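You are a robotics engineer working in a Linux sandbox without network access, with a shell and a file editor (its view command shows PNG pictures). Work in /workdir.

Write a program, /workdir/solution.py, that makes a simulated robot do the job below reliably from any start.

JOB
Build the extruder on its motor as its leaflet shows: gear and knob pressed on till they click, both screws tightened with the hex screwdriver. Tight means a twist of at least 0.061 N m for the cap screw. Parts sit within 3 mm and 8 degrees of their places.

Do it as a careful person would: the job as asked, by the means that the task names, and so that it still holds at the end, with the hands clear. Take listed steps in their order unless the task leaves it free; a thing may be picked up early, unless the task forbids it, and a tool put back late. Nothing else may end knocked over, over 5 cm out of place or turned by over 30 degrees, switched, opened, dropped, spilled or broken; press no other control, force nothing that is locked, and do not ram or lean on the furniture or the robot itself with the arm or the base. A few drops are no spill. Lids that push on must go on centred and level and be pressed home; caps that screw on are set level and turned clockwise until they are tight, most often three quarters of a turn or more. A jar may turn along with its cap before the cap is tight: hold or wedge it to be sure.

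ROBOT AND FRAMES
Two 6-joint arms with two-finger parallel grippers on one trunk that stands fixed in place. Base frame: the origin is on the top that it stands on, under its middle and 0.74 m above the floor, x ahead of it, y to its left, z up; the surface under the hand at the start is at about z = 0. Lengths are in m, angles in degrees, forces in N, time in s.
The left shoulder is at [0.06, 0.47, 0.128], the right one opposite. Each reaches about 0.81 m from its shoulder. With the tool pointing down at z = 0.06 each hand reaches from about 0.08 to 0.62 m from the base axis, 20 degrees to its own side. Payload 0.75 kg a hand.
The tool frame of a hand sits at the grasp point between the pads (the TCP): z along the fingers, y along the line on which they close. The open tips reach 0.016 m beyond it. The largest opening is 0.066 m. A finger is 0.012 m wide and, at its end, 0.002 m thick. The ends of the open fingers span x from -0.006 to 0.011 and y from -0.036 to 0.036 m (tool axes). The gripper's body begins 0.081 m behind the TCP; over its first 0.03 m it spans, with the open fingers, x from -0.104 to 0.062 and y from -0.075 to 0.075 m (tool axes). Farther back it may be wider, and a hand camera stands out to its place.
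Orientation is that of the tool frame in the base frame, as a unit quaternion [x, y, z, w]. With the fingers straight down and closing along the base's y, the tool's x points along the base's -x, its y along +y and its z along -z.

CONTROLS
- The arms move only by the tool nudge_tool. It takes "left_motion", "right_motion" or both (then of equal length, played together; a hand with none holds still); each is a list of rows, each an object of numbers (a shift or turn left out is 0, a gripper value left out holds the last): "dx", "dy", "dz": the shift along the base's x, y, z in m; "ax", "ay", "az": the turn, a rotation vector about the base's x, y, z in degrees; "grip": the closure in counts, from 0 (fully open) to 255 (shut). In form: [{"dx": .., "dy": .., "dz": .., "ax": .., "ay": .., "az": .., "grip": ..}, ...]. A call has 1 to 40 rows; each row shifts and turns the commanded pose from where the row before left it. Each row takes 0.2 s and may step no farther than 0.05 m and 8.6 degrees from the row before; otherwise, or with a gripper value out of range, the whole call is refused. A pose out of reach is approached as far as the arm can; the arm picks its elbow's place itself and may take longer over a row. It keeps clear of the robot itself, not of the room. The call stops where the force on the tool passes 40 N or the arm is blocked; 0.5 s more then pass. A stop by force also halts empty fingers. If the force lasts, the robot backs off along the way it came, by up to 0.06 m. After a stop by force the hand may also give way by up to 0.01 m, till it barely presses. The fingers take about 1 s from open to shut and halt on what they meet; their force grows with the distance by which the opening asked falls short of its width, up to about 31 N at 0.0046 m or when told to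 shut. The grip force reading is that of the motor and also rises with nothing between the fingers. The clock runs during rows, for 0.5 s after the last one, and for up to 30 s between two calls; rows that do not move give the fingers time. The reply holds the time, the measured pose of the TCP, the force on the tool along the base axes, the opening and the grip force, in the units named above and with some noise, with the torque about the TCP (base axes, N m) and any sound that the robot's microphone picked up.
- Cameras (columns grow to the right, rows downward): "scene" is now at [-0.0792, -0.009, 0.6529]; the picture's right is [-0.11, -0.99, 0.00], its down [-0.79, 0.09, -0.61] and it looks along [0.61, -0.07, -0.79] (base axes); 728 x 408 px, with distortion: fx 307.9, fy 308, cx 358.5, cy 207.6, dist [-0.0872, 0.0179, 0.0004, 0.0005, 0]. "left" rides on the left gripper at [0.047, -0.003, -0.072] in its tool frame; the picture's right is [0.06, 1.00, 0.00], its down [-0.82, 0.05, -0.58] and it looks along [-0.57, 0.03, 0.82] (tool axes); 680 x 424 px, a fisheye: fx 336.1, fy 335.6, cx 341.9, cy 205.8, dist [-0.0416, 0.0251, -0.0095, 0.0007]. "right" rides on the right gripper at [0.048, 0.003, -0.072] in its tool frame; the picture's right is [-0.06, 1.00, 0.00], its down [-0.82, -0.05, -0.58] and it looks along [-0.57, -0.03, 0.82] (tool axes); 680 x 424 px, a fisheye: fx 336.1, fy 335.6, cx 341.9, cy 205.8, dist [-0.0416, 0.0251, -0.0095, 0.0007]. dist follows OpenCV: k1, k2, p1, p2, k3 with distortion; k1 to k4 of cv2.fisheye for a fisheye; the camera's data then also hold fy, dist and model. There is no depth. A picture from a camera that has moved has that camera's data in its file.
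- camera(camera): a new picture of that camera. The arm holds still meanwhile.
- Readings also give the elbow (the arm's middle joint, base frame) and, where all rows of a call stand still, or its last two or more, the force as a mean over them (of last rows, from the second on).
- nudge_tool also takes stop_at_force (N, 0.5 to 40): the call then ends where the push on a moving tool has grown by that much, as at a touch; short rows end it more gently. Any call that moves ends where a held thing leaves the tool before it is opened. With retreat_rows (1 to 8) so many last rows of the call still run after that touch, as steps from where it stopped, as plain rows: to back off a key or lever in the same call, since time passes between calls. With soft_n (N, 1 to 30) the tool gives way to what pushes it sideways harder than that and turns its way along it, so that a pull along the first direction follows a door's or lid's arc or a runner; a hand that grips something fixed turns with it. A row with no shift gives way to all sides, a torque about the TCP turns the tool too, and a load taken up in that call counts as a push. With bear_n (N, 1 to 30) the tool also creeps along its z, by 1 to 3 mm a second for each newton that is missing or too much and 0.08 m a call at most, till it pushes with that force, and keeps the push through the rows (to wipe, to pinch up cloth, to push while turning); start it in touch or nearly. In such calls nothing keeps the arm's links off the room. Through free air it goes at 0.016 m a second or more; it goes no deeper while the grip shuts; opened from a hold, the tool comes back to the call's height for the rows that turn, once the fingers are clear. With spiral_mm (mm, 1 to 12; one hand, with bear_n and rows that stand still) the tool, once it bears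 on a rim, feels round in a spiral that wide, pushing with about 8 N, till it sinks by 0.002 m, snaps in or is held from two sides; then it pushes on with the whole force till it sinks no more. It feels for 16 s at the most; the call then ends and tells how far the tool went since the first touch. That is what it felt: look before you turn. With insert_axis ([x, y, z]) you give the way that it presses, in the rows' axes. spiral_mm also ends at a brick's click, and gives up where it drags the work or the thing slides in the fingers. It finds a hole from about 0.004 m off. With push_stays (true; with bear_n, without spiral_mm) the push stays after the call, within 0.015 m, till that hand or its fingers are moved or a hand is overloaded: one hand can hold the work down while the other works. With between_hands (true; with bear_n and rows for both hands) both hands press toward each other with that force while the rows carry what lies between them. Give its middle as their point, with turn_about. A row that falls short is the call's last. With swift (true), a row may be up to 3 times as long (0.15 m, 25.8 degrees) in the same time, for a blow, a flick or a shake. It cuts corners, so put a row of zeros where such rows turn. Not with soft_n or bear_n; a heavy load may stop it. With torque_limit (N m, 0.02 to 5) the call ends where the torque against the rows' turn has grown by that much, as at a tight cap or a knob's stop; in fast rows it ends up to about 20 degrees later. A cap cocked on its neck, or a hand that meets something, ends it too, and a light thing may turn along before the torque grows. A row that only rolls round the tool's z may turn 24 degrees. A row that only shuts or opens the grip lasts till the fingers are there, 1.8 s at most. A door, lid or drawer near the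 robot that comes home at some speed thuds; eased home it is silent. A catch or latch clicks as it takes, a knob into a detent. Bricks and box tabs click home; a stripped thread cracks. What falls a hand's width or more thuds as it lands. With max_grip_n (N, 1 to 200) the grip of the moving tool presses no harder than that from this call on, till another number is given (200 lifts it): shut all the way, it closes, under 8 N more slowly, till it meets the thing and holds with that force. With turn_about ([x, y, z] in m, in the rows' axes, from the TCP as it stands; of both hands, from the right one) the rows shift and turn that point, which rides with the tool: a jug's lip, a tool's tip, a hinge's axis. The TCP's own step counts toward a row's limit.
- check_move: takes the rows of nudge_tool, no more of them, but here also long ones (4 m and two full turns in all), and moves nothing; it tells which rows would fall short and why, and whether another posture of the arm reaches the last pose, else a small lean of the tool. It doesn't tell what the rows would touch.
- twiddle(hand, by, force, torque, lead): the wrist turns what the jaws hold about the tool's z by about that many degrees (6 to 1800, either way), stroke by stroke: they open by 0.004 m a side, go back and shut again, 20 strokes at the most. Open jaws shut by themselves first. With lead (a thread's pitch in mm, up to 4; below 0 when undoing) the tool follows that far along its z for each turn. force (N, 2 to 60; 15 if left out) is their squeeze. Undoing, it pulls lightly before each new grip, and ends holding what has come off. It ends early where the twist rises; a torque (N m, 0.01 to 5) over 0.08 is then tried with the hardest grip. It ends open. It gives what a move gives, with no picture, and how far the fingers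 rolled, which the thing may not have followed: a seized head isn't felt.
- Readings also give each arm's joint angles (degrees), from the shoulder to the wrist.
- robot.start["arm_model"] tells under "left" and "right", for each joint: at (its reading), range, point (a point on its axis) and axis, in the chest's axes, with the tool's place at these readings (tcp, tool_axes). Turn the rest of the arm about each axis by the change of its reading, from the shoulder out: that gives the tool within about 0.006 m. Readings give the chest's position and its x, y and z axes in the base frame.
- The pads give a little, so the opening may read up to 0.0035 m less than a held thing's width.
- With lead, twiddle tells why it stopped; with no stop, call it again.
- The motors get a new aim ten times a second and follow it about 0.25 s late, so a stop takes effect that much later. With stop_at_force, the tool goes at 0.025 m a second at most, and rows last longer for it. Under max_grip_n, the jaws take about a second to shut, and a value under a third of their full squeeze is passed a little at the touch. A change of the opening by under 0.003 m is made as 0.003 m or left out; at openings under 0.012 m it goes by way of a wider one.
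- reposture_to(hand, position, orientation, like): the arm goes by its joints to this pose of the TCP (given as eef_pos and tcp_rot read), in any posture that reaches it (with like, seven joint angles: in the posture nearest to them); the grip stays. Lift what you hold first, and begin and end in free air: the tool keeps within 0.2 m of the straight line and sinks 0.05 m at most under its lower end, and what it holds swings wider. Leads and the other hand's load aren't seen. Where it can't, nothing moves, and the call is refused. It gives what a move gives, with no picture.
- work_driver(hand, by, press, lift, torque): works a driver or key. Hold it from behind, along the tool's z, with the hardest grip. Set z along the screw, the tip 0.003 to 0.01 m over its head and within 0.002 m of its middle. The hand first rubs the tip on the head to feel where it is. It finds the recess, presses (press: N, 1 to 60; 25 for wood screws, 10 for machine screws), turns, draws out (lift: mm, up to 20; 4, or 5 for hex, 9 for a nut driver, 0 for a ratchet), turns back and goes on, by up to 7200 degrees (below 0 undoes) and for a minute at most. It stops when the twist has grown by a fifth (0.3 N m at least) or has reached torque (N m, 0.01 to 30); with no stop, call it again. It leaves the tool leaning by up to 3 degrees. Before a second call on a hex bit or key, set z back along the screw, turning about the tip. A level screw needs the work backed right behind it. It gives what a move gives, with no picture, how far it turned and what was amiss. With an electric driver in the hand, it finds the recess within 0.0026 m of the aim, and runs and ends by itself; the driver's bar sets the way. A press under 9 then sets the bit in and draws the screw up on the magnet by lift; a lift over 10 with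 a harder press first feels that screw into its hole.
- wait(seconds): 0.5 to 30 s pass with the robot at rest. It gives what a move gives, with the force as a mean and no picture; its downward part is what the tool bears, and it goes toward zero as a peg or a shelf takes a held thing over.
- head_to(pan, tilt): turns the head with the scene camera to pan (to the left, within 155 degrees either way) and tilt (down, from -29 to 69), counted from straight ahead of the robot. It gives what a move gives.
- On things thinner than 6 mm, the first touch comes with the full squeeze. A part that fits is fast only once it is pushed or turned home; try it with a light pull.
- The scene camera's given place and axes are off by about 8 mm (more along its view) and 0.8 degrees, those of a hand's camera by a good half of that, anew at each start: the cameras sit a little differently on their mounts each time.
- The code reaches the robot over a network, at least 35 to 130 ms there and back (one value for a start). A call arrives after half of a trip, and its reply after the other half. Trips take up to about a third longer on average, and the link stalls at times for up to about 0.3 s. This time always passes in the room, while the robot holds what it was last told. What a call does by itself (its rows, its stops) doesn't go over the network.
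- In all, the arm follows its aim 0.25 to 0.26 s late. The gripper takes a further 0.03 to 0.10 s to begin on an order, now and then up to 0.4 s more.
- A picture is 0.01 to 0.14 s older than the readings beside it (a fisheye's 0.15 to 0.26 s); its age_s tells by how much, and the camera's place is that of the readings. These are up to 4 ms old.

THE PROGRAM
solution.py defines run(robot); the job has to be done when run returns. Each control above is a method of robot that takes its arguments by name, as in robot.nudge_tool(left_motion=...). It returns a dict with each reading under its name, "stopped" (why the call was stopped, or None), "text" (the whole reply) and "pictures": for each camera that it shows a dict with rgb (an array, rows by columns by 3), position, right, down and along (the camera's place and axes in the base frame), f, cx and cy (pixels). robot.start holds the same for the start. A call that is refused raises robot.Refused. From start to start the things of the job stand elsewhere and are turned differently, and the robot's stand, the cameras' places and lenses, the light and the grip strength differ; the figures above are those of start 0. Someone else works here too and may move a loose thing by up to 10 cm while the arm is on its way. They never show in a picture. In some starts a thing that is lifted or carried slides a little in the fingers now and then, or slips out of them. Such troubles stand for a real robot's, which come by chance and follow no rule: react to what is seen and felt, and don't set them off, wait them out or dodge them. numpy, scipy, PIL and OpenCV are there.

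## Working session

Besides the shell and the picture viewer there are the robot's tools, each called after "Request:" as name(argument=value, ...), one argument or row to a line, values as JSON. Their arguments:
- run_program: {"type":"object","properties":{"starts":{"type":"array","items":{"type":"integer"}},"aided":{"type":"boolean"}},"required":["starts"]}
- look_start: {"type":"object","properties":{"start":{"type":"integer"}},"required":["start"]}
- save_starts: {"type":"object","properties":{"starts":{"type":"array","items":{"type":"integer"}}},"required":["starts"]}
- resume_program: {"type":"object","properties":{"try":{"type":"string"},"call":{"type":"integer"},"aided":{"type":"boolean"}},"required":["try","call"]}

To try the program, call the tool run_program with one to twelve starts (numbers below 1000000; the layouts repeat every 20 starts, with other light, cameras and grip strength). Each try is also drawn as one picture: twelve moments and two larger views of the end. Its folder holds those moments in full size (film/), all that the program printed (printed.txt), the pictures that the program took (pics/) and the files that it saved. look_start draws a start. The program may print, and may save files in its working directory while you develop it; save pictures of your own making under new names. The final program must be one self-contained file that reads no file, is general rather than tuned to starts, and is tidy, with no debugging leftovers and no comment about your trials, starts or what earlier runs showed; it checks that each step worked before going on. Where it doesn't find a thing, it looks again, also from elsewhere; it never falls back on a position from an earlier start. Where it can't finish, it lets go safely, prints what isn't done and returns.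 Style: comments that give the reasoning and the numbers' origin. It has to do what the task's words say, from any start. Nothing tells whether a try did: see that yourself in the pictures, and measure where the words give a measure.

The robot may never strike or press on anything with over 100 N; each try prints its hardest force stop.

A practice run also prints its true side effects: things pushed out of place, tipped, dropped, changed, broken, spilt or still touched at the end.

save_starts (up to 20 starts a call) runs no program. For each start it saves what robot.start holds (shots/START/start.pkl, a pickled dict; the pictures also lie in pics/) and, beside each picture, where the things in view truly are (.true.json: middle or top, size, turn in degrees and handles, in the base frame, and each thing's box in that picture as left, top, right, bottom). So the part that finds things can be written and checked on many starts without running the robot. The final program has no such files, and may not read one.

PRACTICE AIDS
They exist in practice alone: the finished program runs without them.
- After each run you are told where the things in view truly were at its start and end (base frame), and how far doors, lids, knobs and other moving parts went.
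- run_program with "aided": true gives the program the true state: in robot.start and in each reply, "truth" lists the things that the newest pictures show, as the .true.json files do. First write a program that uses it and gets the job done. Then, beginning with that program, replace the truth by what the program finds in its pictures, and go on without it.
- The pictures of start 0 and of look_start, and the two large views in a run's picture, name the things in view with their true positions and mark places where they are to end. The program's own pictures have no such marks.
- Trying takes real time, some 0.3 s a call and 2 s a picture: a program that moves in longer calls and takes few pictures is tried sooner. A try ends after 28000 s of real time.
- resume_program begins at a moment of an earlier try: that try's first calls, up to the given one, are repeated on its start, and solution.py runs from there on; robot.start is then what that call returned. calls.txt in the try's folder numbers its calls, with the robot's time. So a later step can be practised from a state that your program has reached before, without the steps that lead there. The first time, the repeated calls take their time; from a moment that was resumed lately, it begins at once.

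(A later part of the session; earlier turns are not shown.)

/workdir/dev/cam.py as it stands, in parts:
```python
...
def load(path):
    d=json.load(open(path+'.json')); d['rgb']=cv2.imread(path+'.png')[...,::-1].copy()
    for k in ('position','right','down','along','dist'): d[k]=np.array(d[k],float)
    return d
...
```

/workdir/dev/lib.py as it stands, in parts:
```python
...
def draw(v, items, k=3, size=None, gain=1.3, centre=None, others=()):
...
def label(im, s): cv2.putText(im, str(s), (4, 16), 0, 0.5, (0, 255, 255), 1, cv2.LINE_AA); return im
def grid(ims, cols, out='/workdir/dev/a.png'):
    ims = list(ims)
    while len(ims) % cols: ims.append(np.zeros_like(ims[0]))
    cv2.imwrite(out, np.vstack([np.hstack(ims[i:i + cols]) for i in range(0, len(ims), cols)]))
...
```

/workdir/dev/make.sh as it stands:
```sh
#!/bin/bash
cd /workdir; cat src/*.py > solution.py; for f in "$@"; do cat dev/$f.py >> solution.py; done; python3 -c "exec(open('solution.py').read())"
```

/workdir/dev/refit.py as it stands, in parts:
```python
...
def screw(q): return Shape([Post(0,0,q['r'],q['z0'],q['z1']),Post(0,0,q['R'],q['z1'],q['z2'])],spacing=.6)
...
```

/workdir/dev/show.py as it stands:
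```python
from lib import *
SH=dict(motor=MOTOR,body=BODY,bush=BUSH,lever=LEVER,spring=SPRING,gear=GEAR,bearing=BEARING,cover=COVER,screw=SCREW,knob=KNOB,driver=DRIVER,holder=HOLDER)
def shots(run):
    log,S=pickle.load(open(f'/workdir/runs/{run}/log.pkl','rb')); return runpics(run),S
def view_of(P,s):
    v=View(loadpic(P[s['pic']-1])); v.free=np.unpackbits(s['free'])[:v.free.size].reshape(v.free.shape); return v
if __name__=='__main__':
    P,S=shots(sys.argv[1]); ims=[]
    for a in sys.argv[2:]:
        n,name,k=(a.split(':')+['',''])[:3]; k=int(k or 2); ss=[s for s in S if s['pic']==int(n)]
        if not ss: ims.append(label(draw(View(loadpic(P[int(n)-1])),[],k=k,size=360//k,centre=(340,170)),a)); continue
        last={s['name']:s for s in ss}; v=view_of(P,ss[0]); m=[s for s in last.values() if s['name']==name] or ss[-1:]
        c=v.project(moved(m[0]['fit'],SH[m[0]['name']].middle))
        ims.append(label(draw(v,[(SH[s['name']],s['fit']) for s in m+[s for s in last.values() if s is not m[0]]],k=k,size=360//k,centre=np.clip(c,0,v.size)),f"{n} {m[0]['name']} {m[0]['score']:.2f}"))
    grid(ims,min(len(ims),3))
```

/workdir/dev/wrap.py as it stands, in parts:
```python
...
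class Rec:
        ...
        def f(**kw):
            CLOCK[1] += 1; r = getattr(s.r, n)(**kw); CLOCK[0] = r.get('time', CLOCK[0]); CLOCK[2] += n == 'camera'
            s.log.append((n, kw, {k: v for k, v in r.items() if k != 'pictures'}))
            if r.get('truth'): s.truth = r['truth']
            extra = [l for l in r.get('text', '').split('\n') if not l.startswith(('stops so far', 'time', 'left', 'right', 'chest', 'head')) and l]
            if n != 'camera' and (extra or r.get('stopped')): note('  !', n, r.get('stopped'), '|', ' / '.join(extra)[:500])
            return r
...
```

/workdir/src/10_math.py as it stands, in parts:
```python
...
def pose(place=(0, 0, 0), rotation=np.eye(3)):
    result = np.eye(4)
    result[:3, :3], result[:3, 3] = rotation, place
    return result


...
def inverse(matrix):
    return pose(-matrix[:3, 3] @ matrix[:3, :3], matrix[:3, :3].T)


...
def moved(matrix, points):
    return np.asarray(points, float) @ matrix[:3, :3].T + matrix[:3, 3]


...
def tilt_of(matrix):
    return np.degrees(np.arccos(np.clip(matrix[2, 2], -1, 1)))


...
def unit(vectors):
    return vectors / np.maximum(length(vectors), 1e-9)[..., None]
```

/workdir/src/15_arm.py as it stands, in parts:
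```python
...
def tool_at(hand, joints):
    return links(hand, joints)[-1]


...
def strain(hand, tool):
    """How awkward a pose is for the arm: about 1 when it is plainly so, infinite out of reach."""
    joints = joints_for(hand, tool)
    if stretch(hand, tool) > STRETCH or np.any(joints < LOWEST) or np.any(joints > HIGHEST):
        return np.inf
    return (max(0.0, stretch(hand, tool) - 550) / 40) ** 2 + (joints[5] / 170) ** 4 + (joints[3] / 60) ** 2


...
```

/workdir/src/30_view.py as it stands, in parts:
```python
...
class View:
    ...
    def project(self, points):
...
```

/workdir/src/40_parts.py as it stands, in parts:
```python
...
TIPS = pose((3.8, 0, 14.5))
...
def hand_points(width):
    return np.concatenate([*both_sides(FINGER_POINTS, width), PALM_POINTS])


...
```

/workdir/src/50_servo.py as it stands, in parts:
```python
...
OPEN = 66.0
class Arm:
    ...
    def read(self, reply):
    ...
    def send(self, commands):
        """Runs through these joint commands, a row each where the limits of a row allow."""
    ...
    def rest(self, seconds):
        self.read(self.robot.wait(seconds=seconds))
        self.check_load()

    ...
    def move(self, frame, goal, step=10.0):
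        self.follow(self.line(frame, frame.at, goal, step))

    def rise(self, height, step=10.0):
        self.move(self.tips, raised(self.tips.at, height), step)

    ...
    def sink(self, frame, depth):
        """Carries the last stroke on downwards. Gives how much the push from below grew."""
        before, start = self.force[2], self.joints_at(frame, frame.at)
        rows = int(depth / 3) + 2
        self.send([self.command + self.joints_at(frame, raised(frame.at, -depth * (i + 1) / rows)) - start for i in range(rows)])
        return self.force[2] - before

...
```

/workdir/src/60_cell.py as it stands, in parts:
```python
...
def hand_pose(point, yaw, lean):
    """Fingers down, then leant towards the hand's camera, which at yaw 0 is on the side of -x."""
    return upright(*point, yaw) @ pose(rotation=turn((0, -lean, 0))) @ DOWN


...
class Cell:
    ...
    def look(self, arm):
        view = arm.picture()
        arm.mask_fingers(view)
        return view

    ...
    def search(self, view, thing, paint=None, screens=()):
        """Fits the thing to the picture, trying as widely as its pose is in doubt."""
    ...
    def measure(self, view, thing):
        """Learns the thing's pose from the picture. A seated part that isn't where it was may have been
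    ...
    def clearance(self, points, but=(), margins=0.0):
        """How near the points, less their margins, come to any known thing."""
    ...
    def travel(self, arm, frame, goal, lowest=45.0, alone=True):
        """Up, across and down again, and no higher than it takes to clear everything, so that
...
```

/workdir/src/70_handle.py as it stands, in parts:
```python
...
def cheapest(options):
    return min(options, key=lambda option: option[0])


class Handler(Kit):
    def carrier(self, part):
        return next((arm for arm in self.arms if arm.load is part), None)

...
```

```bash
cd /workdir; cat dev/lib.py; ls runs/020_start6/pics | grep -v json | awk 'NR>=106 && NR<=113' ; ls runs/022_start6/; cd dev; python3 show.py 020_start6 110:screw:6 110:driver:1; cd ..
```

```text
import glob, json, pickle, sys, os, time
for f in sorted(glob.glob('/workdir/src/*.py')):
    exec(compile(open(f).read(), f, 'exec'))
np.set_printoptions(precision=2, suppress=True, linewidth=180)
def loadpic(path):
    path = path.replace('.png', '')
    d = json.load(open(path + '.json')); d['rgb'] = cv2.imread(path + '.png')[..., ::-1].copy(); return d
def runpics(run): return [f for f in sorted(glob.glob(f'/workdir/runs/{run}/pics/*.png'), key=lambda f: int(os.path.basename(f).split('_')[0])) if not os.path.basename(f).startswith('000')]
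def draw(v, items, k=3, size=None, gain=1.3, centre=None, others=()):
    pts = [v.outline(s, at, [o for o in list(items) + list(others) if o[1] is not at])[1] for s, at in items]
    allp = np.concatenate(pts) if pts else np.zeros((0, 2))
    c = centre if centre is not None else ((allp.min(0) + allp.max(0)) / 2 if len(allp) else v.centre)
    size = size or 480 // k
    o = np.round(np.array(c) - size / 2).astype(int)
    im = cv2.copyMakeBorder(v.rgb, 400, 400, 400, 400, cv2.BORDER_CONSTANT)[o[1] + 400:o[1] + 400 + size, o[0] + 400:o[0] + 400 + size]
    im = cv2.resize((255 * (im / 255.) ** (1 / gain)).astype(np.uint8), None, fx=k, fy=k, interpolation=cv2.INTER_CUBIC)
    for p, col in zip(pts, [(0, 255, 0), (255, 0, 255), (0, 255, 255), (255, 255, 0), (255, 128, 0)] * 4):
        for q in p: cv2.circle(im, tuple(np.round(((q - o + 0.5) * k - 0.5) * 16).astype(int)), 14, col, -1, cv2.LINE_AA, 4)
    return np.ascontiguousarray(im[::-1, ::-1, ::-1] if v.fisheye else im[..., ::-1])
def label(im, s): cv2.putText(im, str(s), (4, 16), 0, 0.5, (0, 255, 255), 1, cv2.LINE_AA); return im
def grid(ims, cols, out='/workdir/dev/a.png'):
    ims = list(ims)
    while len(ims) % cols: ims.append(np.zeros_like(ims[0]))
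    cv2.imwrite(out, np.vstack([np.hstack(ims[i:i + cols]) for i in range(0, len(ims), cols)]))
def pri(*s): return np.diag(1/np.square(np.array(s,float)))
VERBOSE=[0]
def note(*a):
    if VERBOSE[0]: print('   ',*(f'{x:.2f}' if isinstance(x,float) else x for x in a))
620_right.png
624_right.png
628_right.png
634_right.png
639_right.png
643_right.png
647_right.png
652_right.png
calls.txt
checks.pkl
film
film.png
log.pkl
log.txt
pics
printed.txt
solution.py
```

View /workdir/dev/a.png

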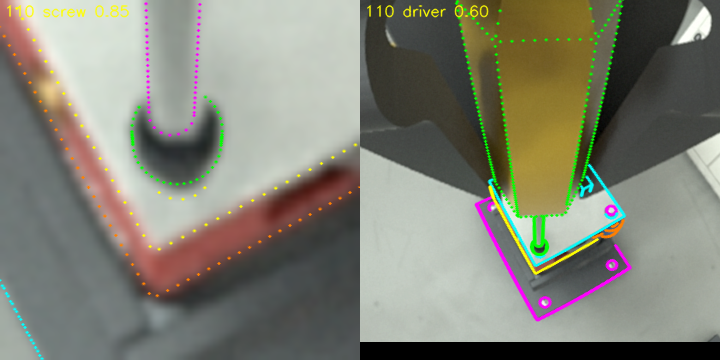

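```bash
cd /workdir; cat > dev/h1.py <<'E'
def side_view(b,arm,point,dist=35):
    other=next(a for a in b.arms if a is not arm)
    tree=cKDTree(moved(arm.tips.at,hand_points(arm.width)))
    opts=[]
    for yaw,lean in product(range(0,360,15),range(-80,-30,10)):
        sight=unit(-(inverse(other.tips.at)@other.camera.at)[:3,3])
        tips=hand_pose(point,yaw,lean)@pose(-dist*sight)
        pts=moved(tips,hand_points(OPEN)); gap=tree.query(pts)[0].min(); cl=b.clearance(pts)
        if gap>25 and cl>10: opts.append((strain(other.hand,tips@inverse(TIPS))+((lean+80)/20)**2,yaw,lean,gap,cl,tips))
    o=cheapest(opts); print(o[:5])
    b.travel(other,other.tips,o[-1],alone=False)
    return other
def HOOK(b):
    arm=b.carrier(b.driver); screw=b.screws[0]; driver=b.driver
    def st(tag,r=None):
        m=b.robot.log[-1][2][arm.hand+'_moment'] if b.robot.log else None
        print(tag,(driver.at-screw.at)[:3,3]-(0,0,35), f'{tilt_of(driver.at):.1f}', 'F',arm.force,'M',m,'roll',f'{arm.joints[5]:.1f} {arm.command[5]:.1f}')
    st('start')
    other=side_view(b,arm,moved(screw.at,(0,0,35)))
    def pic():
        v=b.look(other)
        for t in (b.motor,b.cover,screw): b.measure(v,t)
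        b.search(v,driver)
    pic()
    for i in range(9):
        arm.sink(driver,1.2); st('sink')
        if i in (2,5,8): pic()
    for i in range(4):
        arm.send([arm.command+(0,0,0,0,0,7*(k+1)) for k in range(3)]); st('roll'); pic()
E
dev/make.sh wrap state h1
```

```text
(no output)
```

Request:
resume_program(
  try="020_start6",
  call=607,
)

```text
start 6: the program ran to its end; ended at 937 s after 2 calls; force stops 1, the hardest at 40 N; side effects: ex driver is still touched; picture: runs/023_start6/film.png
truly, at the start (base frame, m): extruder body middle [0.271, 0.151, 0.011], turned -93.0 degrees; pivot bush middle [0.21, -0.183, 0.008], turned -41.0 degrees; tension lever middle [0.137, 0.203, 0.007], turned 122.0 degrees; idler bearing middle [0.363, -0.08, 0.004], turned -64.0 degrees; extruder cover middle [0.468, 0.233, 0.007], turned 152.0 degrees; pressure spring middle [0.379, 0.034, 0.005], turned -168.0 degrees; cap screw middle [0.345, -0.15, 0.022], turned 90.0 degrees; cap screw middle [0.345, -0.184, 0.022], turned 90.0 degrees; drive gear middle [0.238, 0.009, 0.007], turned 7.0 degrees; feed knob middle [0.181, -0.059, 0.007], turned -99.0 degrees; hex screwdriver middle [0.343, -0.231, 0.076], turned -90.0 degrees; extruder leaflet middle [0.538, -0.104, 0.133], turned -92.0 degrees; spring rest middle [0.245, -0.22, 0.003], turned -90.0 degrees; spent cartridge middle [0.292, 0.385, 0.028], turned -78.0 degrees; new cartridge middle [0.261, 0.483, 0.028], turned -155.0 degrees; fan hood middle [0.39, 0.48, 0.02], turned -96.0 degrees
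truly, at the end (base frame, m): extruder body middle [0.289, 0.02, 0.071], turned -89.0 degrees; tension lever middle [0.303, 0.024, 0.073], turned -89.0 degrees; extruder cover middle [0.29, 0.019, 0.089], turned -90.0 degrees; pressure spring middle [0.294, 0.041, 0.071], turned -89.0 degrees; cap screw middle [0.266, -0.004, 0.077], turned 58.0 degrees; cap screw middle [0.266, 0.043, 0.077], turned -125.0 degrees; feed knob middle [0.181, -0.059, 0.007], turned -99.0 degrees; hex screwdriver middle [0.28, -0.019, 0.144], turned -59.0 degrees; spring rest middle [0.245, -0.22, 0.003], turned -90.0 degrees; extruder leaflet middle [0.538, -0.104, 0.133], turned -92.0 degrees; spent cartridge middle [0.292, 0.385, 0.028], turned -78.0 degrees
start [-0.41  0.13  4.44] 0.2 F [5.  9.9 2.2] M None roll -1.0 -0.8
(np.float64(1.2825436870046132), 105, -70, np.float64(45.97046251151663), np.float64(17.917284570659547))
 line 2018, in HOOK
    other=side_view(b,arm,moved(screw.at,(0,0,35)))
  File "solution.py", line 2010, in side_view
    b.travel(other,other.tips,o[-1],alone=False)
    ~~~~~~~~^^^^^^^^^^^^^^^^^^^^^^^^^^^^^^^^^^^^
  File "solution.py", line 1209, in travel
    arm.follow(up + across + down)
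    ~~~~~~~~~~^^^^^^^^^^^^^^^^^^^^
  File "solution.py", line 823, in follow
    self.send(commands)
    ~~~~~~~~~^^^^^^^^^^
  File "solution.py", line 807, in send
    raise Setback(reply['stopped'])
<run_path>.Setback: stopped in row 36 (left hand): the force on the tool passed its limit at 40 N (the readings are from after the stop) (hand on the other arm); the commanded pose is now the measured one

sim 937 s, 609 calls, 0 pictures, cpu 1 s
```

```bash
cd /workdir; grep "see screw\|see driver" runs/023_start6/log.txt; ls runs/023_start6/pics
```

```text
ls: cannot access 'runs/023_start6/pics': No such file or directory
```

```bash
cd /workdir; python3 - <<'E'
s=open('dev/h1.py').read()
s=s.replace("    b.travel(other,other.tips,o[-1],alone=False)\n","    b.travel(other,other.tips,o[-1]@pose((0,0,-110)),alone=False); other.move(other.tips,o[-1],15)\n")
open('dev/h1.py','w').write(s)
E
dev/make.sh wrap state h1
```

```text
(no output)
```

Request:
resume_program(
  try="020_start6",
  call=607,
)

```text
start 6: the program ran to its end; ended at 967 s after 32 calls; force stops 0; side effects: ex driver is still touched; picture: runs/024_start6/film.png
truly, at the start (base frame, m): extruder body middle [0.271, 0.151, 0.011], turned -93.0 degrees; pivot bush middle [0.21, -0.183, 0.008], turned -41.0 degrees; tension lever middle [0.137, 0.203, 0.007], turned 122.0 degrees; idler bearing middle [0.363, -0.08, 0.004], turned -64.0 degrees; extruder cover middle [0.468, 0.233, 0.007], turned 152.0 degrees; pressure spring middle [0.379, 0.034, 0.005], turned -168.0 degrees; cap screw middle [0.345, -0.15, 0.022], turned 90.0 degrees; cap screw middle [0.345, -0.184, 0.022], turned 90.0 degrees; drive gear middle [0.238, 0.009, 0.007], turned 7.0 degrees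; feed knob middle [0.181, -0.059, 0.007], turned -99.0 degrees; hex screwdriver middle [0.343, -0.231, 0.076], turned -90.0 degrees; extruder leaflet middle [0.538, -0.104, 0.133], turned -92.0 degrees; spring rest middle [0.245, -0.22, 0.003], turned -90.0 degrees; spent cartridge middle [0.292, 0.385, 0.028], turned -78.0 degrees; new cartridge middle [0.261, 0.483, 0.028], turned -155.0 degrees; fan hood middle [0.39, 0.48, 0.02], turned -96.0 degrees
truly, at the end (base frame, m): extruder body middle [0.289, 0.02, 0.071], turned -89.0 degrees; tension lever middle [0.303, 0.024, 0.073], turned -89.0 degrees; extruder cover middle [0.29, 0.019, 0.089], turned -90.0 degrees; pressure spring middle [0.294, 0.041, 0.071], turned -89.0 degrees; cap screw middle [0.267, -0.003, 0.077], turned 58.0 degrees; cap screw middle [0.266, 0.043, 0.077], turned -125.0 degrees; feed knob middle [0.181, -0.059, 0.007], turned -99.0 degrees; hex screwdriver middle [0.264, -0.003, 0.168], turned -139.0 degrees; extruder leaflet middle [0.538, -0.104, 0.133], turned -92.0 degrees; spring rest middle [0.245, -0.22, 0.003], turned -90.0 degrees; spent cartridge middle [0.292, 0.385, 0.028], turned -78.0 degrees; fan hood middle [0.39, 0.48, 0.02], turned -96.0 degrees; new cartridge middle [0.261, 0.483, 0.028], turned -155.0 degrees
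start [-0.41  0.13  4.44] 0.2 F [5.  9.9 2.2] M None roll -1.0 -0.8
(np.float64(1.2825436870046132), 105, -70, np.float64(45.97046251151663), np.float64(17.917284570659547))
sink [-1.43  0.23  6.98] 0.5 F [ 1.2  2.1 -0.7] M [-0.04, 0.0, 0.04] roll -1.0 -0.8
sink [-0.93  1.28  6.72] 0.8 F [3.6 7.9 2.3] M [-0.19, 0.0, 0.02] roll -1.0 -0.8
sink [-1.43  0.75  4.08] 0.5 F [3.7 9.2 2.6] M [-0.15, 0.06, -0.04] roll -1.0 -0.8
sink [-1.29  0.95  3.49] 0.6 F [3.5 8.9 2.5] M [-0.16, 0.05, 0.0] roll -1.0 -0.8
sink [-1.18  0.76  2.09] 0.6 F [4.2 8.8 1.9] M [-0.23, 0.08, 0.01] roll -1.0 -0.8
sink [-1.29  0.88  0.39] 0.6 F [3.9 9.  3.1] M [-0.16, 0.05, 0.01] roll -1.0 -0.8
sink [-1.53  0.3  -1.53] 0.5 F [ 5.6 10.3  4.3] M [-0.13, 0.04, 0.01] roll -1.0 -0.8
sink [-1.48  0.75 -1.5 ] 0.7 F [4.2 9.5 3.5] M [-0.22, 0.09, 0.0] roll -1.0 -0.8
sink [-1.48  0.75 -1.5 ] 0.7 F [4.1 8.7 3.7] M [-0.19, 0.06, 0.05] roll -1.0 -0.8
roll [-1.41  0.39 -1.43] 0.5 F [1.9 4.7 0.4] M [0.01, -0.04, 0.03] roll 20.2 20.2
roll [-2.75  0.02 -1.24] 0.2 F [-1.8 -0.8 -1.8] M [0.04, 0.01, 0.03] roll 40.7 41.2
roll [-2.7   0.06 -0.54] 0.2 F [-1.5 -2.1 -2.7] M [0.03, -0.02, -0.01] roll 61.9 62.2
roll [-3.71  0.91 -0.3 ] 0.3 F [ 1.8  3.6 -0.3] M [-0.03, -0.02, 0.03] roll 83.0 83.2
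sim 967 s, 639 calls, 8 pictures, cpu 4 s
```

```bash
cd /workdir; grep "see screw\|see driver" runs/024_start6/log.txt; ls runs/024_start6/pics
```

```text
[612 t942 p1]    see screw 0.22 72 m 0.00 [ 0.01 -0.14  0.19 -0.01  0.01 -0.  ] 0.0s
[612 t942 p1]    see screw 0.23 72 m 0.00 [ 0.03 -0.15  0.13  0.    0.   -0.  ] 0.0s
[612 t942 p1]    see driver 0.32 75 m 0.00 [ 0.62 -0.35  0.05  0.07  0.22  0.03] 0.0s
[617 t947 p2]    see screw 0.18 72 m 0.00 [ 0.32 -0.32  0.17  0.    0.02  0.02] 0.0s
[617 t947 p2]    see screw 0.18 74 m 0.00 [ 0.51 -0.29  0.03  0.01  0.02  0.02] 0.0s
[617 t947 p2]    see driver 0.31 75 m 0.00 [ 1.68 -1.05  0.22  0.1   0.31  0.1 ] 0.0s
[622 t952 p3]    see screw 0.21 60 m 0.00 [ 0.12 -0.24  0.23 -0.01  0.01  0.01] 0.0s
[622 t952 p3]    see screw 0.22 61 m 0.00 [ 0.34 -0.26  0.08  0.01  0.02  0.01] 0.0s
[622 t952 p3]    see driver 0.35 72 m 0.00 [ 1.45 -0.94  0.14  0.08  0.22  0.05] 0.0s
[627 t956 p4]    see screw 0.28 59 m 0.00 [ 0.41 -0.3   0.07  0.    0.01  0.03] 0.0s
[627 t956 p4]    see screw 0.29 59 m 0.00 [ 0.5  -0.29  0.04  0.01  0.02  0.02] 0.0s
[627 t956 p4]    see driver 0.36 73 m 0.00 [ 1.65 -1.02  0.15  0.08  0.25  0.08] 0.0s
[630 t959 p5]    see screw 0.24 61 m 0.00 [ 0.44 -0.27  0.01  0.01  0.01  0.03] 0.0s
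[630 t959 p5]    see screw 0.25 61 m 0.00 [ 0.5  -0.24 -0.02  0.01  0.02  0.02] 0.0s
[630 t959 p5]    see driver 0.39 83 m 0.00 [ 1.83 -1.03  0.07  0.16  0.51  0.1 ] 0.0s
[633 t962 p6]    see screw 0.28 63 m 0.00 [ 0.22 -0.19  0.08  0.    0.01  0.02] 0.0s
[633 t962 p6]    see screw 0.28 63 m 0.00 [ 0.25 -0.2   0.06  0.    0.02  0.01] 0.0s
[633 t962 p6]    see driver 0.32 66 m 0.00 [ 2.08 -1.11 -0.02  0.08  0.32  0.1 ] 0.0s
[636 t964 p7]    see screw 0.23 65 m 0.00 [ 0.26 -0.25  0.13 -0.    0.01  0.02] 0.0s
[636 t964 p7]    see screw 0.23 65 m 0.00 [ 0.28 -0.26  0.12  0.    0.02  0.01] 0.0s
[636 t964 p7]    see driver 0.44 73 m 0.00 [ 2.34 -1.3  -0.09  0.08  0.3   0.12] 0.0s
[639 t967 p8]    see screw 0.25 66 m 0.00 [ 0.34 -0.2  -0.01  0.01  0.01  0.03] 0.0s
[639 t967 p8]    see screw 0.24 66 m 0.00 [ 0.35 -0.18 -0.    0.    0.02  0.02] 0.0s
[639 t967 p8]    see driver 0.37 55 m 0.00 [ 1.27 -0.79 -0.07  0.15  0.44  0.07] 0.0s
669_left.json
669_left.png
674_left.json
674_left.png
679_left.json
679_left.png
684_left.json
684_left.png
687_left.json
687_left.png
690_left.json
690_left.png
693_left.json
693_left.png
696_left.json
696_left.png
```

```bash
cd /workdir/dev; cat > z1.py <<'E'
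from show import *
P,S=shots(sys.argv[1]); ims=[]
for n in map(int,sys.argv[2:]):
    ss=[s for s in S if s['pic']==n]; v=view_of(P,ss[0]); last={s['name']:s for s in ss}
    c=v.project(moved(last['screw']['fit'],(0,0,38)))
    ims.append(label(draw(v,[(SH[k],last[k]['fit']) for k in ('screw','driver')] if n%2 else [],k=5,size=64,centre=c,gain=1.8)[::-1,::-1].copy(),n))
grid(ims,4)
E
python3 z1.py 024_start6 1 2 3 4 5 6 7 8; python3 -c "
import cv2,numpy as np
a=cv2.imread('a.png'); b=cv2.imread('../runs/024_start6/pics/669_left.png'); b=cv2.copyMakeBorder(b,0,0,0,a.shape[1]-b.shape[1],0); cv2.imwrite('a.png',np.vstack([a,b]))"
```

```text
(no output)
```

View /workdir/dev/a.png

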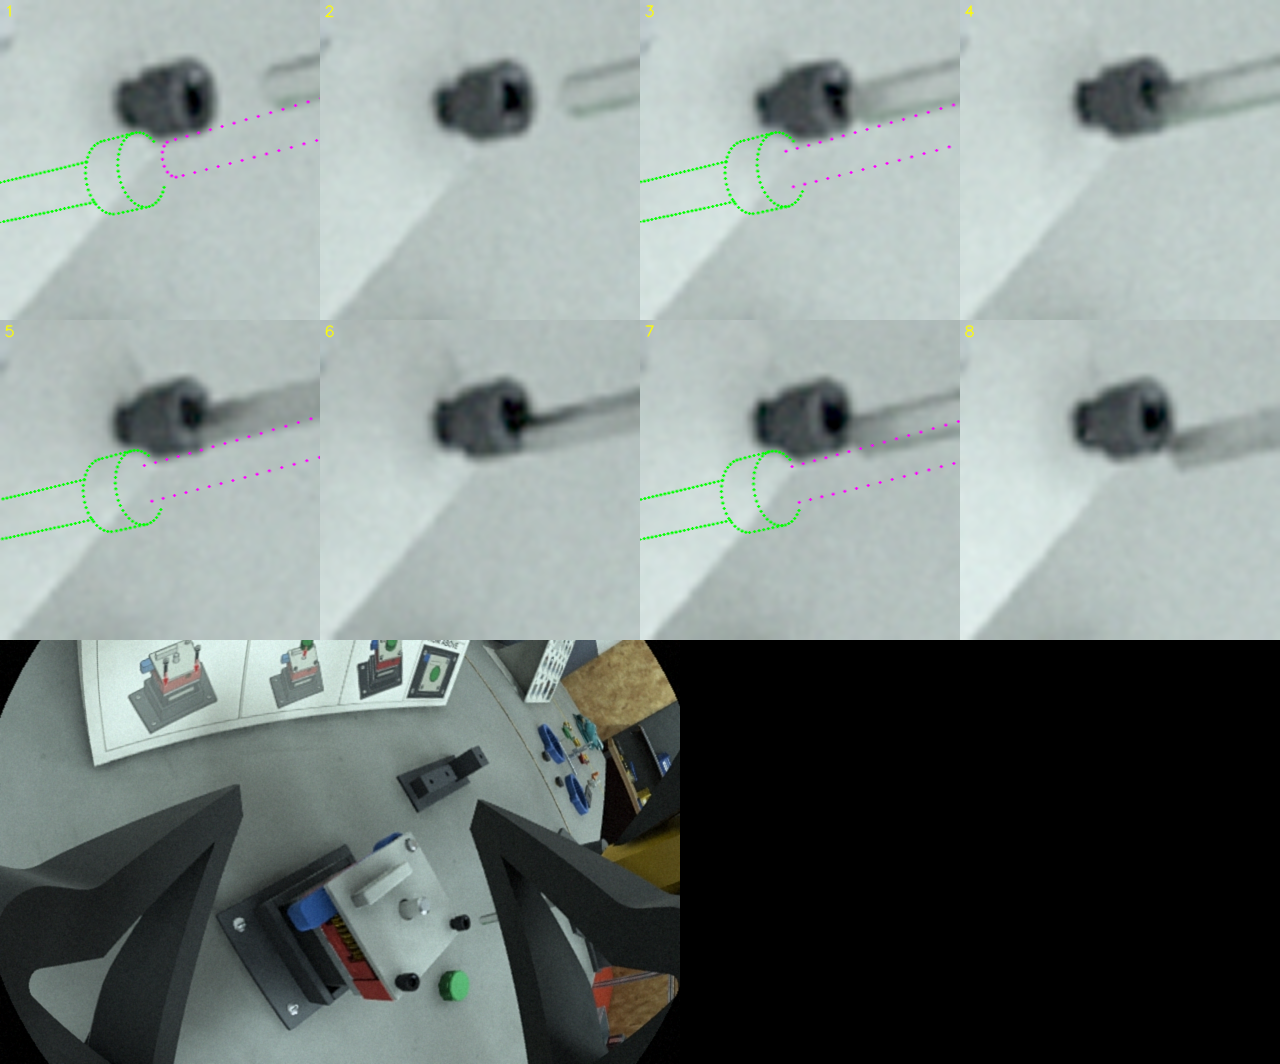

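```bash
cd /workdir; python3 - <<'E'
import pickle,numpy as np
np.set_printoptions(precision=2,suppress=True,linewidth=200)
L,S=pickle.load(open('runs/024_start6/log.pkl','rb'))
for n,kw,r in L[:9]+L[-12:]:
    if n!='camera': print(n,list(kw),r['right_eef_pos'],r['right_joint angles'],r['left_joint angles'])
print([l for l in L[2][2]['text'].split('\n') if not l.startswith(('left','right','chest','head'))])
E
grep -rn "reposture" dev/*.py | head -3
cat > dev/h1.py <<'E'
def HOOK(b):
    arm=b.carrier(b.driver); screw=b.screws[0]; driver=b.driver
    def st(tag,r=None):
        print(tag,(driver.at-screw.at)[:3,3]-(0,0,35), 'F',arm.force,'j',arm.joints,'c-j',arm.command-arm.joints)
    arm.rise(15); st('start')
    def rolls():
        for s in (1,1,-1,-1,-1,-1,1,1):
            arm.send([arm.command+(0,0,0,0,0,s*7*(k+1)) for k in range(10)]); st('roll')
    rolls()
    c=tool_at(arm.hand,arm.command)
    r=arm.read(b.robot.reposture_to(hand=arm.hand,position=(c[:3,3]/1000).tolist(),orientation=Rotation.from_matrix(c[:3,:3]).as_quat().tolist()))
    print(r['time'],[l for l in r['text'].split('\n') if not l.startswith(('left','right','chest','head'))]); st('repost')
    rolls()
E
dev/make.sh wrap state h1
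```

```text
nudge_tool ['left_motion'] [0.2722, -0.0108, 0.1886] [65.1, 34.9, 0.0, 45.9, 0.1, 102.3, -1.0] [48.4, -17.4, 0.0, 137.0, -50.8, 2.2, -89.5]
nudge_tool ['left_motion'] [0.2721, -0.0109, 0.1888] [65.1, 34.9, 0.0, 45.9, 0.1, 102.3, -1.0] [48.5, -17.2, 0.0, 137.4, -53.3, 0.4, -89.3]
nudge_tool ['left_motion'] [0.272, -0.0108, 0.1896] [65.2, 34.8, 0.0, 46.0, 0.2, 102.3, -1.0] [57.5, 3.7, 0.0, 126.9, -167.5, 14.8, 20.2]
wait ['seconds'] [0.272, -0.0108, 0.1898] [65.2, 34.7, 0.0, 46.0, 0.2, 102.3, -1.0] [57.5, 3.8, 0.0, 126.9, -168.1, 14.8, 20.6]
nudge_tool ['right_motion'] [0.2719, -0.0108, 0.19] [65.2, 34.7, 0.0, 46.0, 0.2, 102.3, -1.0] [57.5, 3.8, 0.0, 126.9, -168.1, 14.8, 20.6]
nudge_tool ['right_motion'] [0.2722, -0.0101, 0.1897] [65.2, 34.7, 0.0, 46.0, 0.2, 101.9, -1.0] [57.5, 3.8, 0.0, 126.8, -168.1, 14.8, 20.6]
nudge_tool ['right_motion'] [0.2719, -0.0103, 0.1871] [65.2, 34.6, 0.0, 46.6, 0.2, 101.6, -1.0] [57.5, 3.8, 0.0, 126.8, -168.2, 14.8, 20.6]
wait ['seconds'] [0.2718, -0.0103, 0.1872] [65.2, 34.6, 0.0, 46.6, 0.2, 101.6, -1.0] [57.5, 3.8, 0.0, 126.8, -168.2, 14.8, 20.6]
nudge_tool ['right_motion'] [0.2718, -0.0107, 0.1816] [65.2, 34.1, 0.0, 48.6, 0.2, 100.0, 20.2] [57.5, 3.9, 0.0, 126.7, -168.2, 14.9, 20.7]
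wait ['seconds'] [0.2718, -0.0107, 0.1817] [65.2, 34.1, 0.0, 48.6, 0.2, 100.0, 20.2] [57.5, 3.9, 0.0, 126.6, -168.2, 14.9, 20.7]
nudge_tool ['right_motion'] [0.2709, -0.0109, 0.1818] [65.2, 34.1, 0.0, 48.6, 0.4, 100.1, 40.8] [57.5, 4.0, 0.0, 126.6, -168.2, 14.9, 20.7]
wait ['seconds'] [0.2709, -0.0108, 0.182] [65.2, 34.1, 0.0, 48.6, 0.4, 100.1, 40.8] [57.5, 4.0, 0.0, 126.6, -168.2, 14.9, 20.7]
nudge_tool ['right_motion'] [0.271, -0.0106, 0.1825] [65.2, 34.1, 0.0, 48.5, 0.4, 100.2, 61.9] [57.5, 4.0, 0.0, 126.6, -168.2, 14.9, 20.7]
wait ['seconds'] [0.271, -0.0106, 0.1827] [65.2, 34.1, 0.0, 48.5, 0.4, 100.2, 61.9] [57.5, 4.0, 0.0, 126.6, -168.2, 14.9, 20.7]
nudge_tool ['right_motion'] [0.2705, -0.01, 0.1827] [65.2, 34.1, 0.0, 48.5, 0.6, 100.0, 82.9] [57.5, 4.0, 0.0, 126.6, -168.2, 14.9, 20.7]
wait ['seconds'] [0.2704, -0.01, 0.1827] [65.2, 34.0, 0.0, 48.5, 0.7, 100.0, 82.9] [57.5, 4.0, 0.0, 126.6, -168.2, 14.9, 20.7]
['time: 941.2']
```

Request:
resume_program(
  try="020_start6",
  call=607,
)

```text
start 6: the program ran to its end; ended at 971 s after 18 calls; force stops 0; side effects: ex driver is still touched; picture: runs/025_start6/film.png
truly, at the start (base frame, m): extruder body middle [0.271, 0.151, 0.011], turned -93.0 degrees; pivot bush middle [0.21, -0.183, 0.008], turned -41.0 degrees; tension lever middle [0.137, 0.203, 0.007], turned 122.0 degrees; idler bearing middle [0.363, -0.08, 0.004], turned -64.0 degrees; extruder cover middle [0.468, 0.233, 0.007], turned 152.0 degrees; pressure spring middle [0.379, 0.034, 0.005], turned -168.0 degrees; cap screw middle [0.345, -0.15, 0.022], turned 90.0 degrees; cap screw middle [0.345, -0.184, 0.022], turned 90.0 degrees; drive gear middle [0.238, 0.009, 0.007], turned 7.0 degrees; feed knob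 middle [0.181, -0.059, 0.007], turned -99.0 degrees; hex screwdriver middle [0.343, -0.231, 0.076], turned -90.0 degrees; extruder leaflet middle [0.538, -0.104, 0.133], turned -92.0 degrees; spring rest middle [0.245, -0.22, 0.003], turned -90.0 degrees; spent cartridge middle [0.292, 0.385, 0.028], turned -78.0 degrees; new cartridge middle [0.261, 0.483, 0.028], turned -155.0 degrees; fan hood middle [0.39, 0.48, 0.02], turned -96.0 degrees
truly, at the end (base frame, m): extruder body middle [0.289, 0.02, 0.071], turned -89.0 degrees; tension lever middle [0.303, 0.024, 0.073], turned -89.0 degrees; idler bearing middle [0.29, -0.002, 0.076], turned 0.0 degrees; extruder cover middle [0.29, 0.019, 0.089], turned -90.0 degrees; pressure spring middle [0.294, 0.041, 0.071], turned -89.0 degrees; cap screw middle [0.266, -0.004, 0.077], turned 58.0 degrees; cap screw middle [0.266, 0.043, 0.077], turned -125.0 degrees; feed knob middle [0.181, -0.059, 0.007], turned -99.0 degrees; hex screwdriver middle [0.265, -0.002, 0.19], turned -55.0 degrees; spent cartridge middle [0.292, 0.385, 0.028], turned -78.0 degrees; spring rest middle [0.245, -0.22, 0.003], turned -90.0 degrees; extruder leaflet middle [0.538, -0.104, 0.133], turned -92.0 degrees; new cartridge middle [0.261, 0.483, 0.028], turned -155.0 degrees; fan hood middle [0.39, 0.48, 0.02], turned -96.0 degrees; filter tub middle [0.28, 0.64, 0.033], turned -90.0 degrees
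start [-1.26  0.57 21.78] F [ -4.9 -10.   -4.4] j [ 65.14  35.47  41.67   0.22 105.57  -0.98] c-j [ 0.12 -0.69 -0.85  0.18  0.16  0.23]
roll [-2.63  2.14 21.68] F [-1.1 -2.1 -1.5] j [ 65.14  36.16  40.48   0.6  106.1   68.97] c-j [ 0.11 -1.38  0.34 -0.21 -0.38  0.28]
roll [-3.02  2.35 19.5 ] F [2.9 4.8 1.8] j [ 65.17  36.08  41.04   0.48 105.59 139.19] c-j [ 0.08 -1.3  -0.22 -0.08  0.13  0.05]
roll [-2.76  1.85 22.28] F [ 0.8  0.  -0.3] j [ 65.14  36.09  40.48   0.62 106.16  69.54] c-j [ 0.12 -1.31  0.33 -0.22 -0.44 -0.29]
roll [-1.01  1.87 22.76] F [-1.2 -3.8 -2.6] j [ 65.12  36.23  40.13   0.3  106.44  -0.37] c-j [ 0.13 -1.45  0.68  0.1  -0.72 -0.39]
roll [-1.43  2.76 19.17] F [1.7 3.  1.3] j [ 65.21  35.99  41.26   0.11 105.51 -70.2 ] c-j [ 0.04 -1.21 -0.44  0.29  0.22 -0.55]
roll [-3.66  2.66 16.06] F [ 0.4  1.2 -1. ] j [  65.22   36.17   41.56    0.41  105.32 -140.23] c-j [ 0.04 -1.39 -0.74 -0.01  0.4  -0.53]
roll [-3.19  2.88 19.26] F [ 1.1  2.1 -0.5] j [ 65.21  36.02  41.2    0.44 105.67 -70.99] c-j [ 0.04 -1.23 -0.39 -0.04  0.05  0.24]
roll [-1.05  2.04 20.26] F [ 0.5  0.  -0.6] j [ 65.23  35.99  41.06   0.12 105.73  -0.82] c-j [ 0.03 -1.2  -0.24  0.28 -0.    0.06]
949.9 ['time: 949.9']
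repost [-1.41  1.94 20.15] F [2.4 4.  0.8] j [ 65.22  36.07  40.93   0.19 105.87  -0.81] c-j [ 0.03 -1.29 -0.12  0.21 -0.14  0.05]
roll [-2.47  0.65 18.02] F [ 0.4  0.  -1.8] j [ 65.22  36.06  41.36   0.31 105.69  69.08] c-j [ 0.04 -1.28 -0.55  0.08  0.04  0.17]
roll [-3.64  0.25 18.22] F [-1.5 -4.3 -4.6] j [ 65.22  36.1   41.26   0.35 105.85 138.95] c-j [ 0.04 -1.32 -0.44  0.05 -0.13  0.3 ]
roll [-2.3   1.51 18.56] F [3.6 7.9 2.9] j [ 65.24  35.95  41.46   0.3  105.45  69.33] c-j [ 0.01 -1.16 -0.64  0.09  0.28 -0.09]
roll [-2.82  1.9  19.53] F [-2.1 -4.3 -3.3] j [ 65.24  36.03  41.12   0.42 105.85  -0.48] c-j [ 0.02 -1.25 -0.3  -0.02 -0.12 -0.27]
roll [-3.41  2.25 19.84] F [-0.6 -1.7 -1.9] j [ 65.27  36.02  41.08   0.33 105.9  -70.45] c-j [-0.01 -1.24 -0.26  0.06 -0.17 -0.3 ]
roll [-3.31  1.51 19.96] F [-2.7 -5.8 -3.7] j [  65.23   35.92   41.24    0.22  105.76 -140.5 ] c-j [ 0.02 -1.14 -0.42  0.18 -0.03 -0.25]
roll [-2.96  2.45 22.97] F [-0.9  1.2  0. ] j [ 65.23  36.02  40.47   0.33 106.28 -71.1 ] c-j [ 0.02 -1.23  0.34  0.07 -0.56  0.35]
roll [-2.51  2.13 21.97] F [2.2 3.9 2.1] j [ 65.24  35.9   40.88   0.38 105.97  -1.  ] c-j [ 0.02 -1.11 -0.07  0.02 -0.24  0.24]
sim 971 s, 625 calls, 0 pictures, cpu 0 s
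```

```bash
cd /workdir; cat > dev/h1.py <<'E'
def HOOK(b):
    arm=b.carrier(b.driver); screw=b.screws[0]; driver=b.driver
    def series(tag,f,n=8):
        P=[];F=[]
        for i in range(n):
            f(i); P.append((driver.at-screw.at)[:3,3]-(0,0,35)); F.append(arm.force)
        P=np.array(P);F=np.array(F)
        print(tag,'dpos rms',np.sqrt((np.diff(P,axis=0)**2).mean(0)),'Fy',F[:,1],'z',P[:,2])
    arm.rise(15)
    series('zero',lambda i:arm.read(b.robot.nudge_tool(right_motion=[{}]*3)))
    series('1deg',lambda i:arm.send([arm.command+(0,0,0,0,0,1)]))
    series('7deg',lambda i:arm.send([arm.command+(0,0,0,0,0,-7)]))
    series('10x1deg',lambda i:arm.send([arm.command+(0,0,0,0,0,k+1) for k in range(10)]))
    series('10x.1deg',lambda i:arm.send([arm.command+(0,0,0,0,0,.1*(k+1)) for k in range(10)]))
    series('3x7',lambda i:arm.send([arm.command+(0,0,0,0,0,-7*(k+1)) for k in range(3)]))
    series('3x7+zeros',lambda i:arm.send([arm.command+(0,0,0,0,0,7*min(k+1,3)) for k in range(7)]))
    series('wait',lambda i:arm.rest(3))
E
dev/make.sh wrap state h1
```

```text
(no output)
```

Request:
resume_program(
  try="020_start6",
  call=607,
)

```text
start 6: the program ran to its end; ended at 1046 s after 65 calls; force stops 0; side effects: ex driver is still touched; picture: runs/026_start6/film.png
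truly, at the start (base frame, m): extruder body middle [0.271, 0.151, 0.011], turned -93.0 degrees; pivot bush middle [0.21, -0.183, 0.008], turned -41.0 degrees; tension lever middle [0.137, 0.203, 0.007], turned 122.0 degrees; idler bearing middle [0.363, -0.08, 0.004], turned -64.0 degrees; extruder cover middle [0.468, 0.233, 0.007], turned 152.0 degrees; pressure spring middle [0.379, 0.034, 0.005], turned -168.0 degrees; cap screw middle [0.345, -0.15, 0.022], turned 90.0 degrees; cap screw middle [0.345, -0.184, 0.022], turned 90.0 degrees; drive gear middle [0.238, 0.009, 0.007], turned 7.0 degrees; feed knob middle [0.181, -0.059, 0.007], turned -99.0 degrees; hex screwdriver middle [0.343, -0.231, 0.076], turned -90.0 degrees; extruder leaflet middle [0.538, -0.104, 0.133], turned -92.0 degrees; spring rest middle [0.245, -0.22, 0.003], turned -90.0 degrees; spent cartridge middle [0.292, 0.385, 0.028], turned -78.0 degrees; new cartridge middle [0.261, 0.483, 0.028], turned -155.0 degrees; fan hood middle [0.39, 0.48, 0.02], turned -96.0 degrees
truly, at the end (base frame, m): extruder body middle [0.289, 0.02, 0.071], turned -89.0 degrees; tension lever middle [0.303, 0.024, 0.073], turned -89.0 degrees; idler bearing middle [0.29, -0.002, 0.076], turned 0.0 degrees; extruder cover middle [0.29, 0.019, 0.089], turned -90.0 degrees; pressure spring middle [0.294, 0.041, 0.071], turned -89.0 degrees; cap screw middle [0.266, -0.004, 0.077], turned 58.0 degrees; cap screw middle [0.266, 0.043, 0.077], turned -125.0 degrees; feed knob middle [0.181, -0.059, 0.007], turned -99.0 degrees; hex screwdriver middle [0.265, -0.001, 0.19], turned -95.0 degrees; spent cartridge middle [0.292, 0.385, 0.028], turned -78.0 degrees; spring rest middle [0.245, -0.22, 0.003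], turned -90.0 degrees; extruder leaflet middle [0.538, -0.104, 0.133], turned -92.0 degrees; new cartridge middle [0.261, 0.483, 0.028], turned -155.0 degrees; fan hood middle [0.39, 0.48, 0.02], turned -96.0 degrees; filter tub middle [0.28, 0.64, 0.033], turned -90.0 degrees
zero dpos rms [0.   0.08 0.04] Fy [-8.97 -8.39 -7.89 -7.25 -6.82 -6.04 -5.75 -5.78] z [21.98 22.09 22.09 22.09 22.09 22.09 22.09 22.09]
1deg dpos rms [0.13 0.3  0.24] Fy [-8.9 -7.1 -7.6 -8.4 -6.6 -7.2 -9.2 -6.7] z [22.78 22.78 22.78 23.28 23.28 23.28 22.87 22.86]
7deg dpos rms [0.75 0.99 0.22] Fy [ 5.5 -4.1  4.2 -3.6  1.9 -3.2 -3.7 -0.3] z [21.59 21.57 21.09 21.24 21.5  21.48 21.5  21.48]
10x1deg dpos rms [0.45 0.45 0.79] Fy [  3.3   1.8 -10.3  -7.8  -1.7  -6.8   1.3  -7.2] z [22.18 21.97 24.03 24.03 24.04 23.93 23.62 23.52]
10x.1deg dpos rms [0.38 0.29 1.42] Fy [-9.2 -6.8  4.8 -6.6  6.8  6.2 -5.8 -3.3] z [23.82 23.92 23.01 22.82 20.43 20.22 22.92 22.42]
3x7 dpos rms [0.89 0.48 1.59] Fy [-7.5 -0.5  3.8 -4.3 -3.5 10.   6.8  3.1] z [21.19 21.09 19.49 19.58 17.9  14.92 13.2  12.51]
3x7+zeros dpos rms [0.72 0.6  2.3 ] Fy [ 3.73  1.36 -2.33 -6.44 -7.65 -4.35 -0.53  3.93] z [13.72 17.61 17.91 20.1  23.52 22.   23.44 22.57]
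wait dpos rms [0.14 0.04 0.14] Fy [ 3.6   1.38 -3.64 -2.99 -2.3  -1.91 -1.52 -1.44] z [22.15 21.85 22.05 22.05 22.05 22.05 21.95 21.95]
sim 1046 s, 672 calls, 0 pictures, cpu 0 s
```

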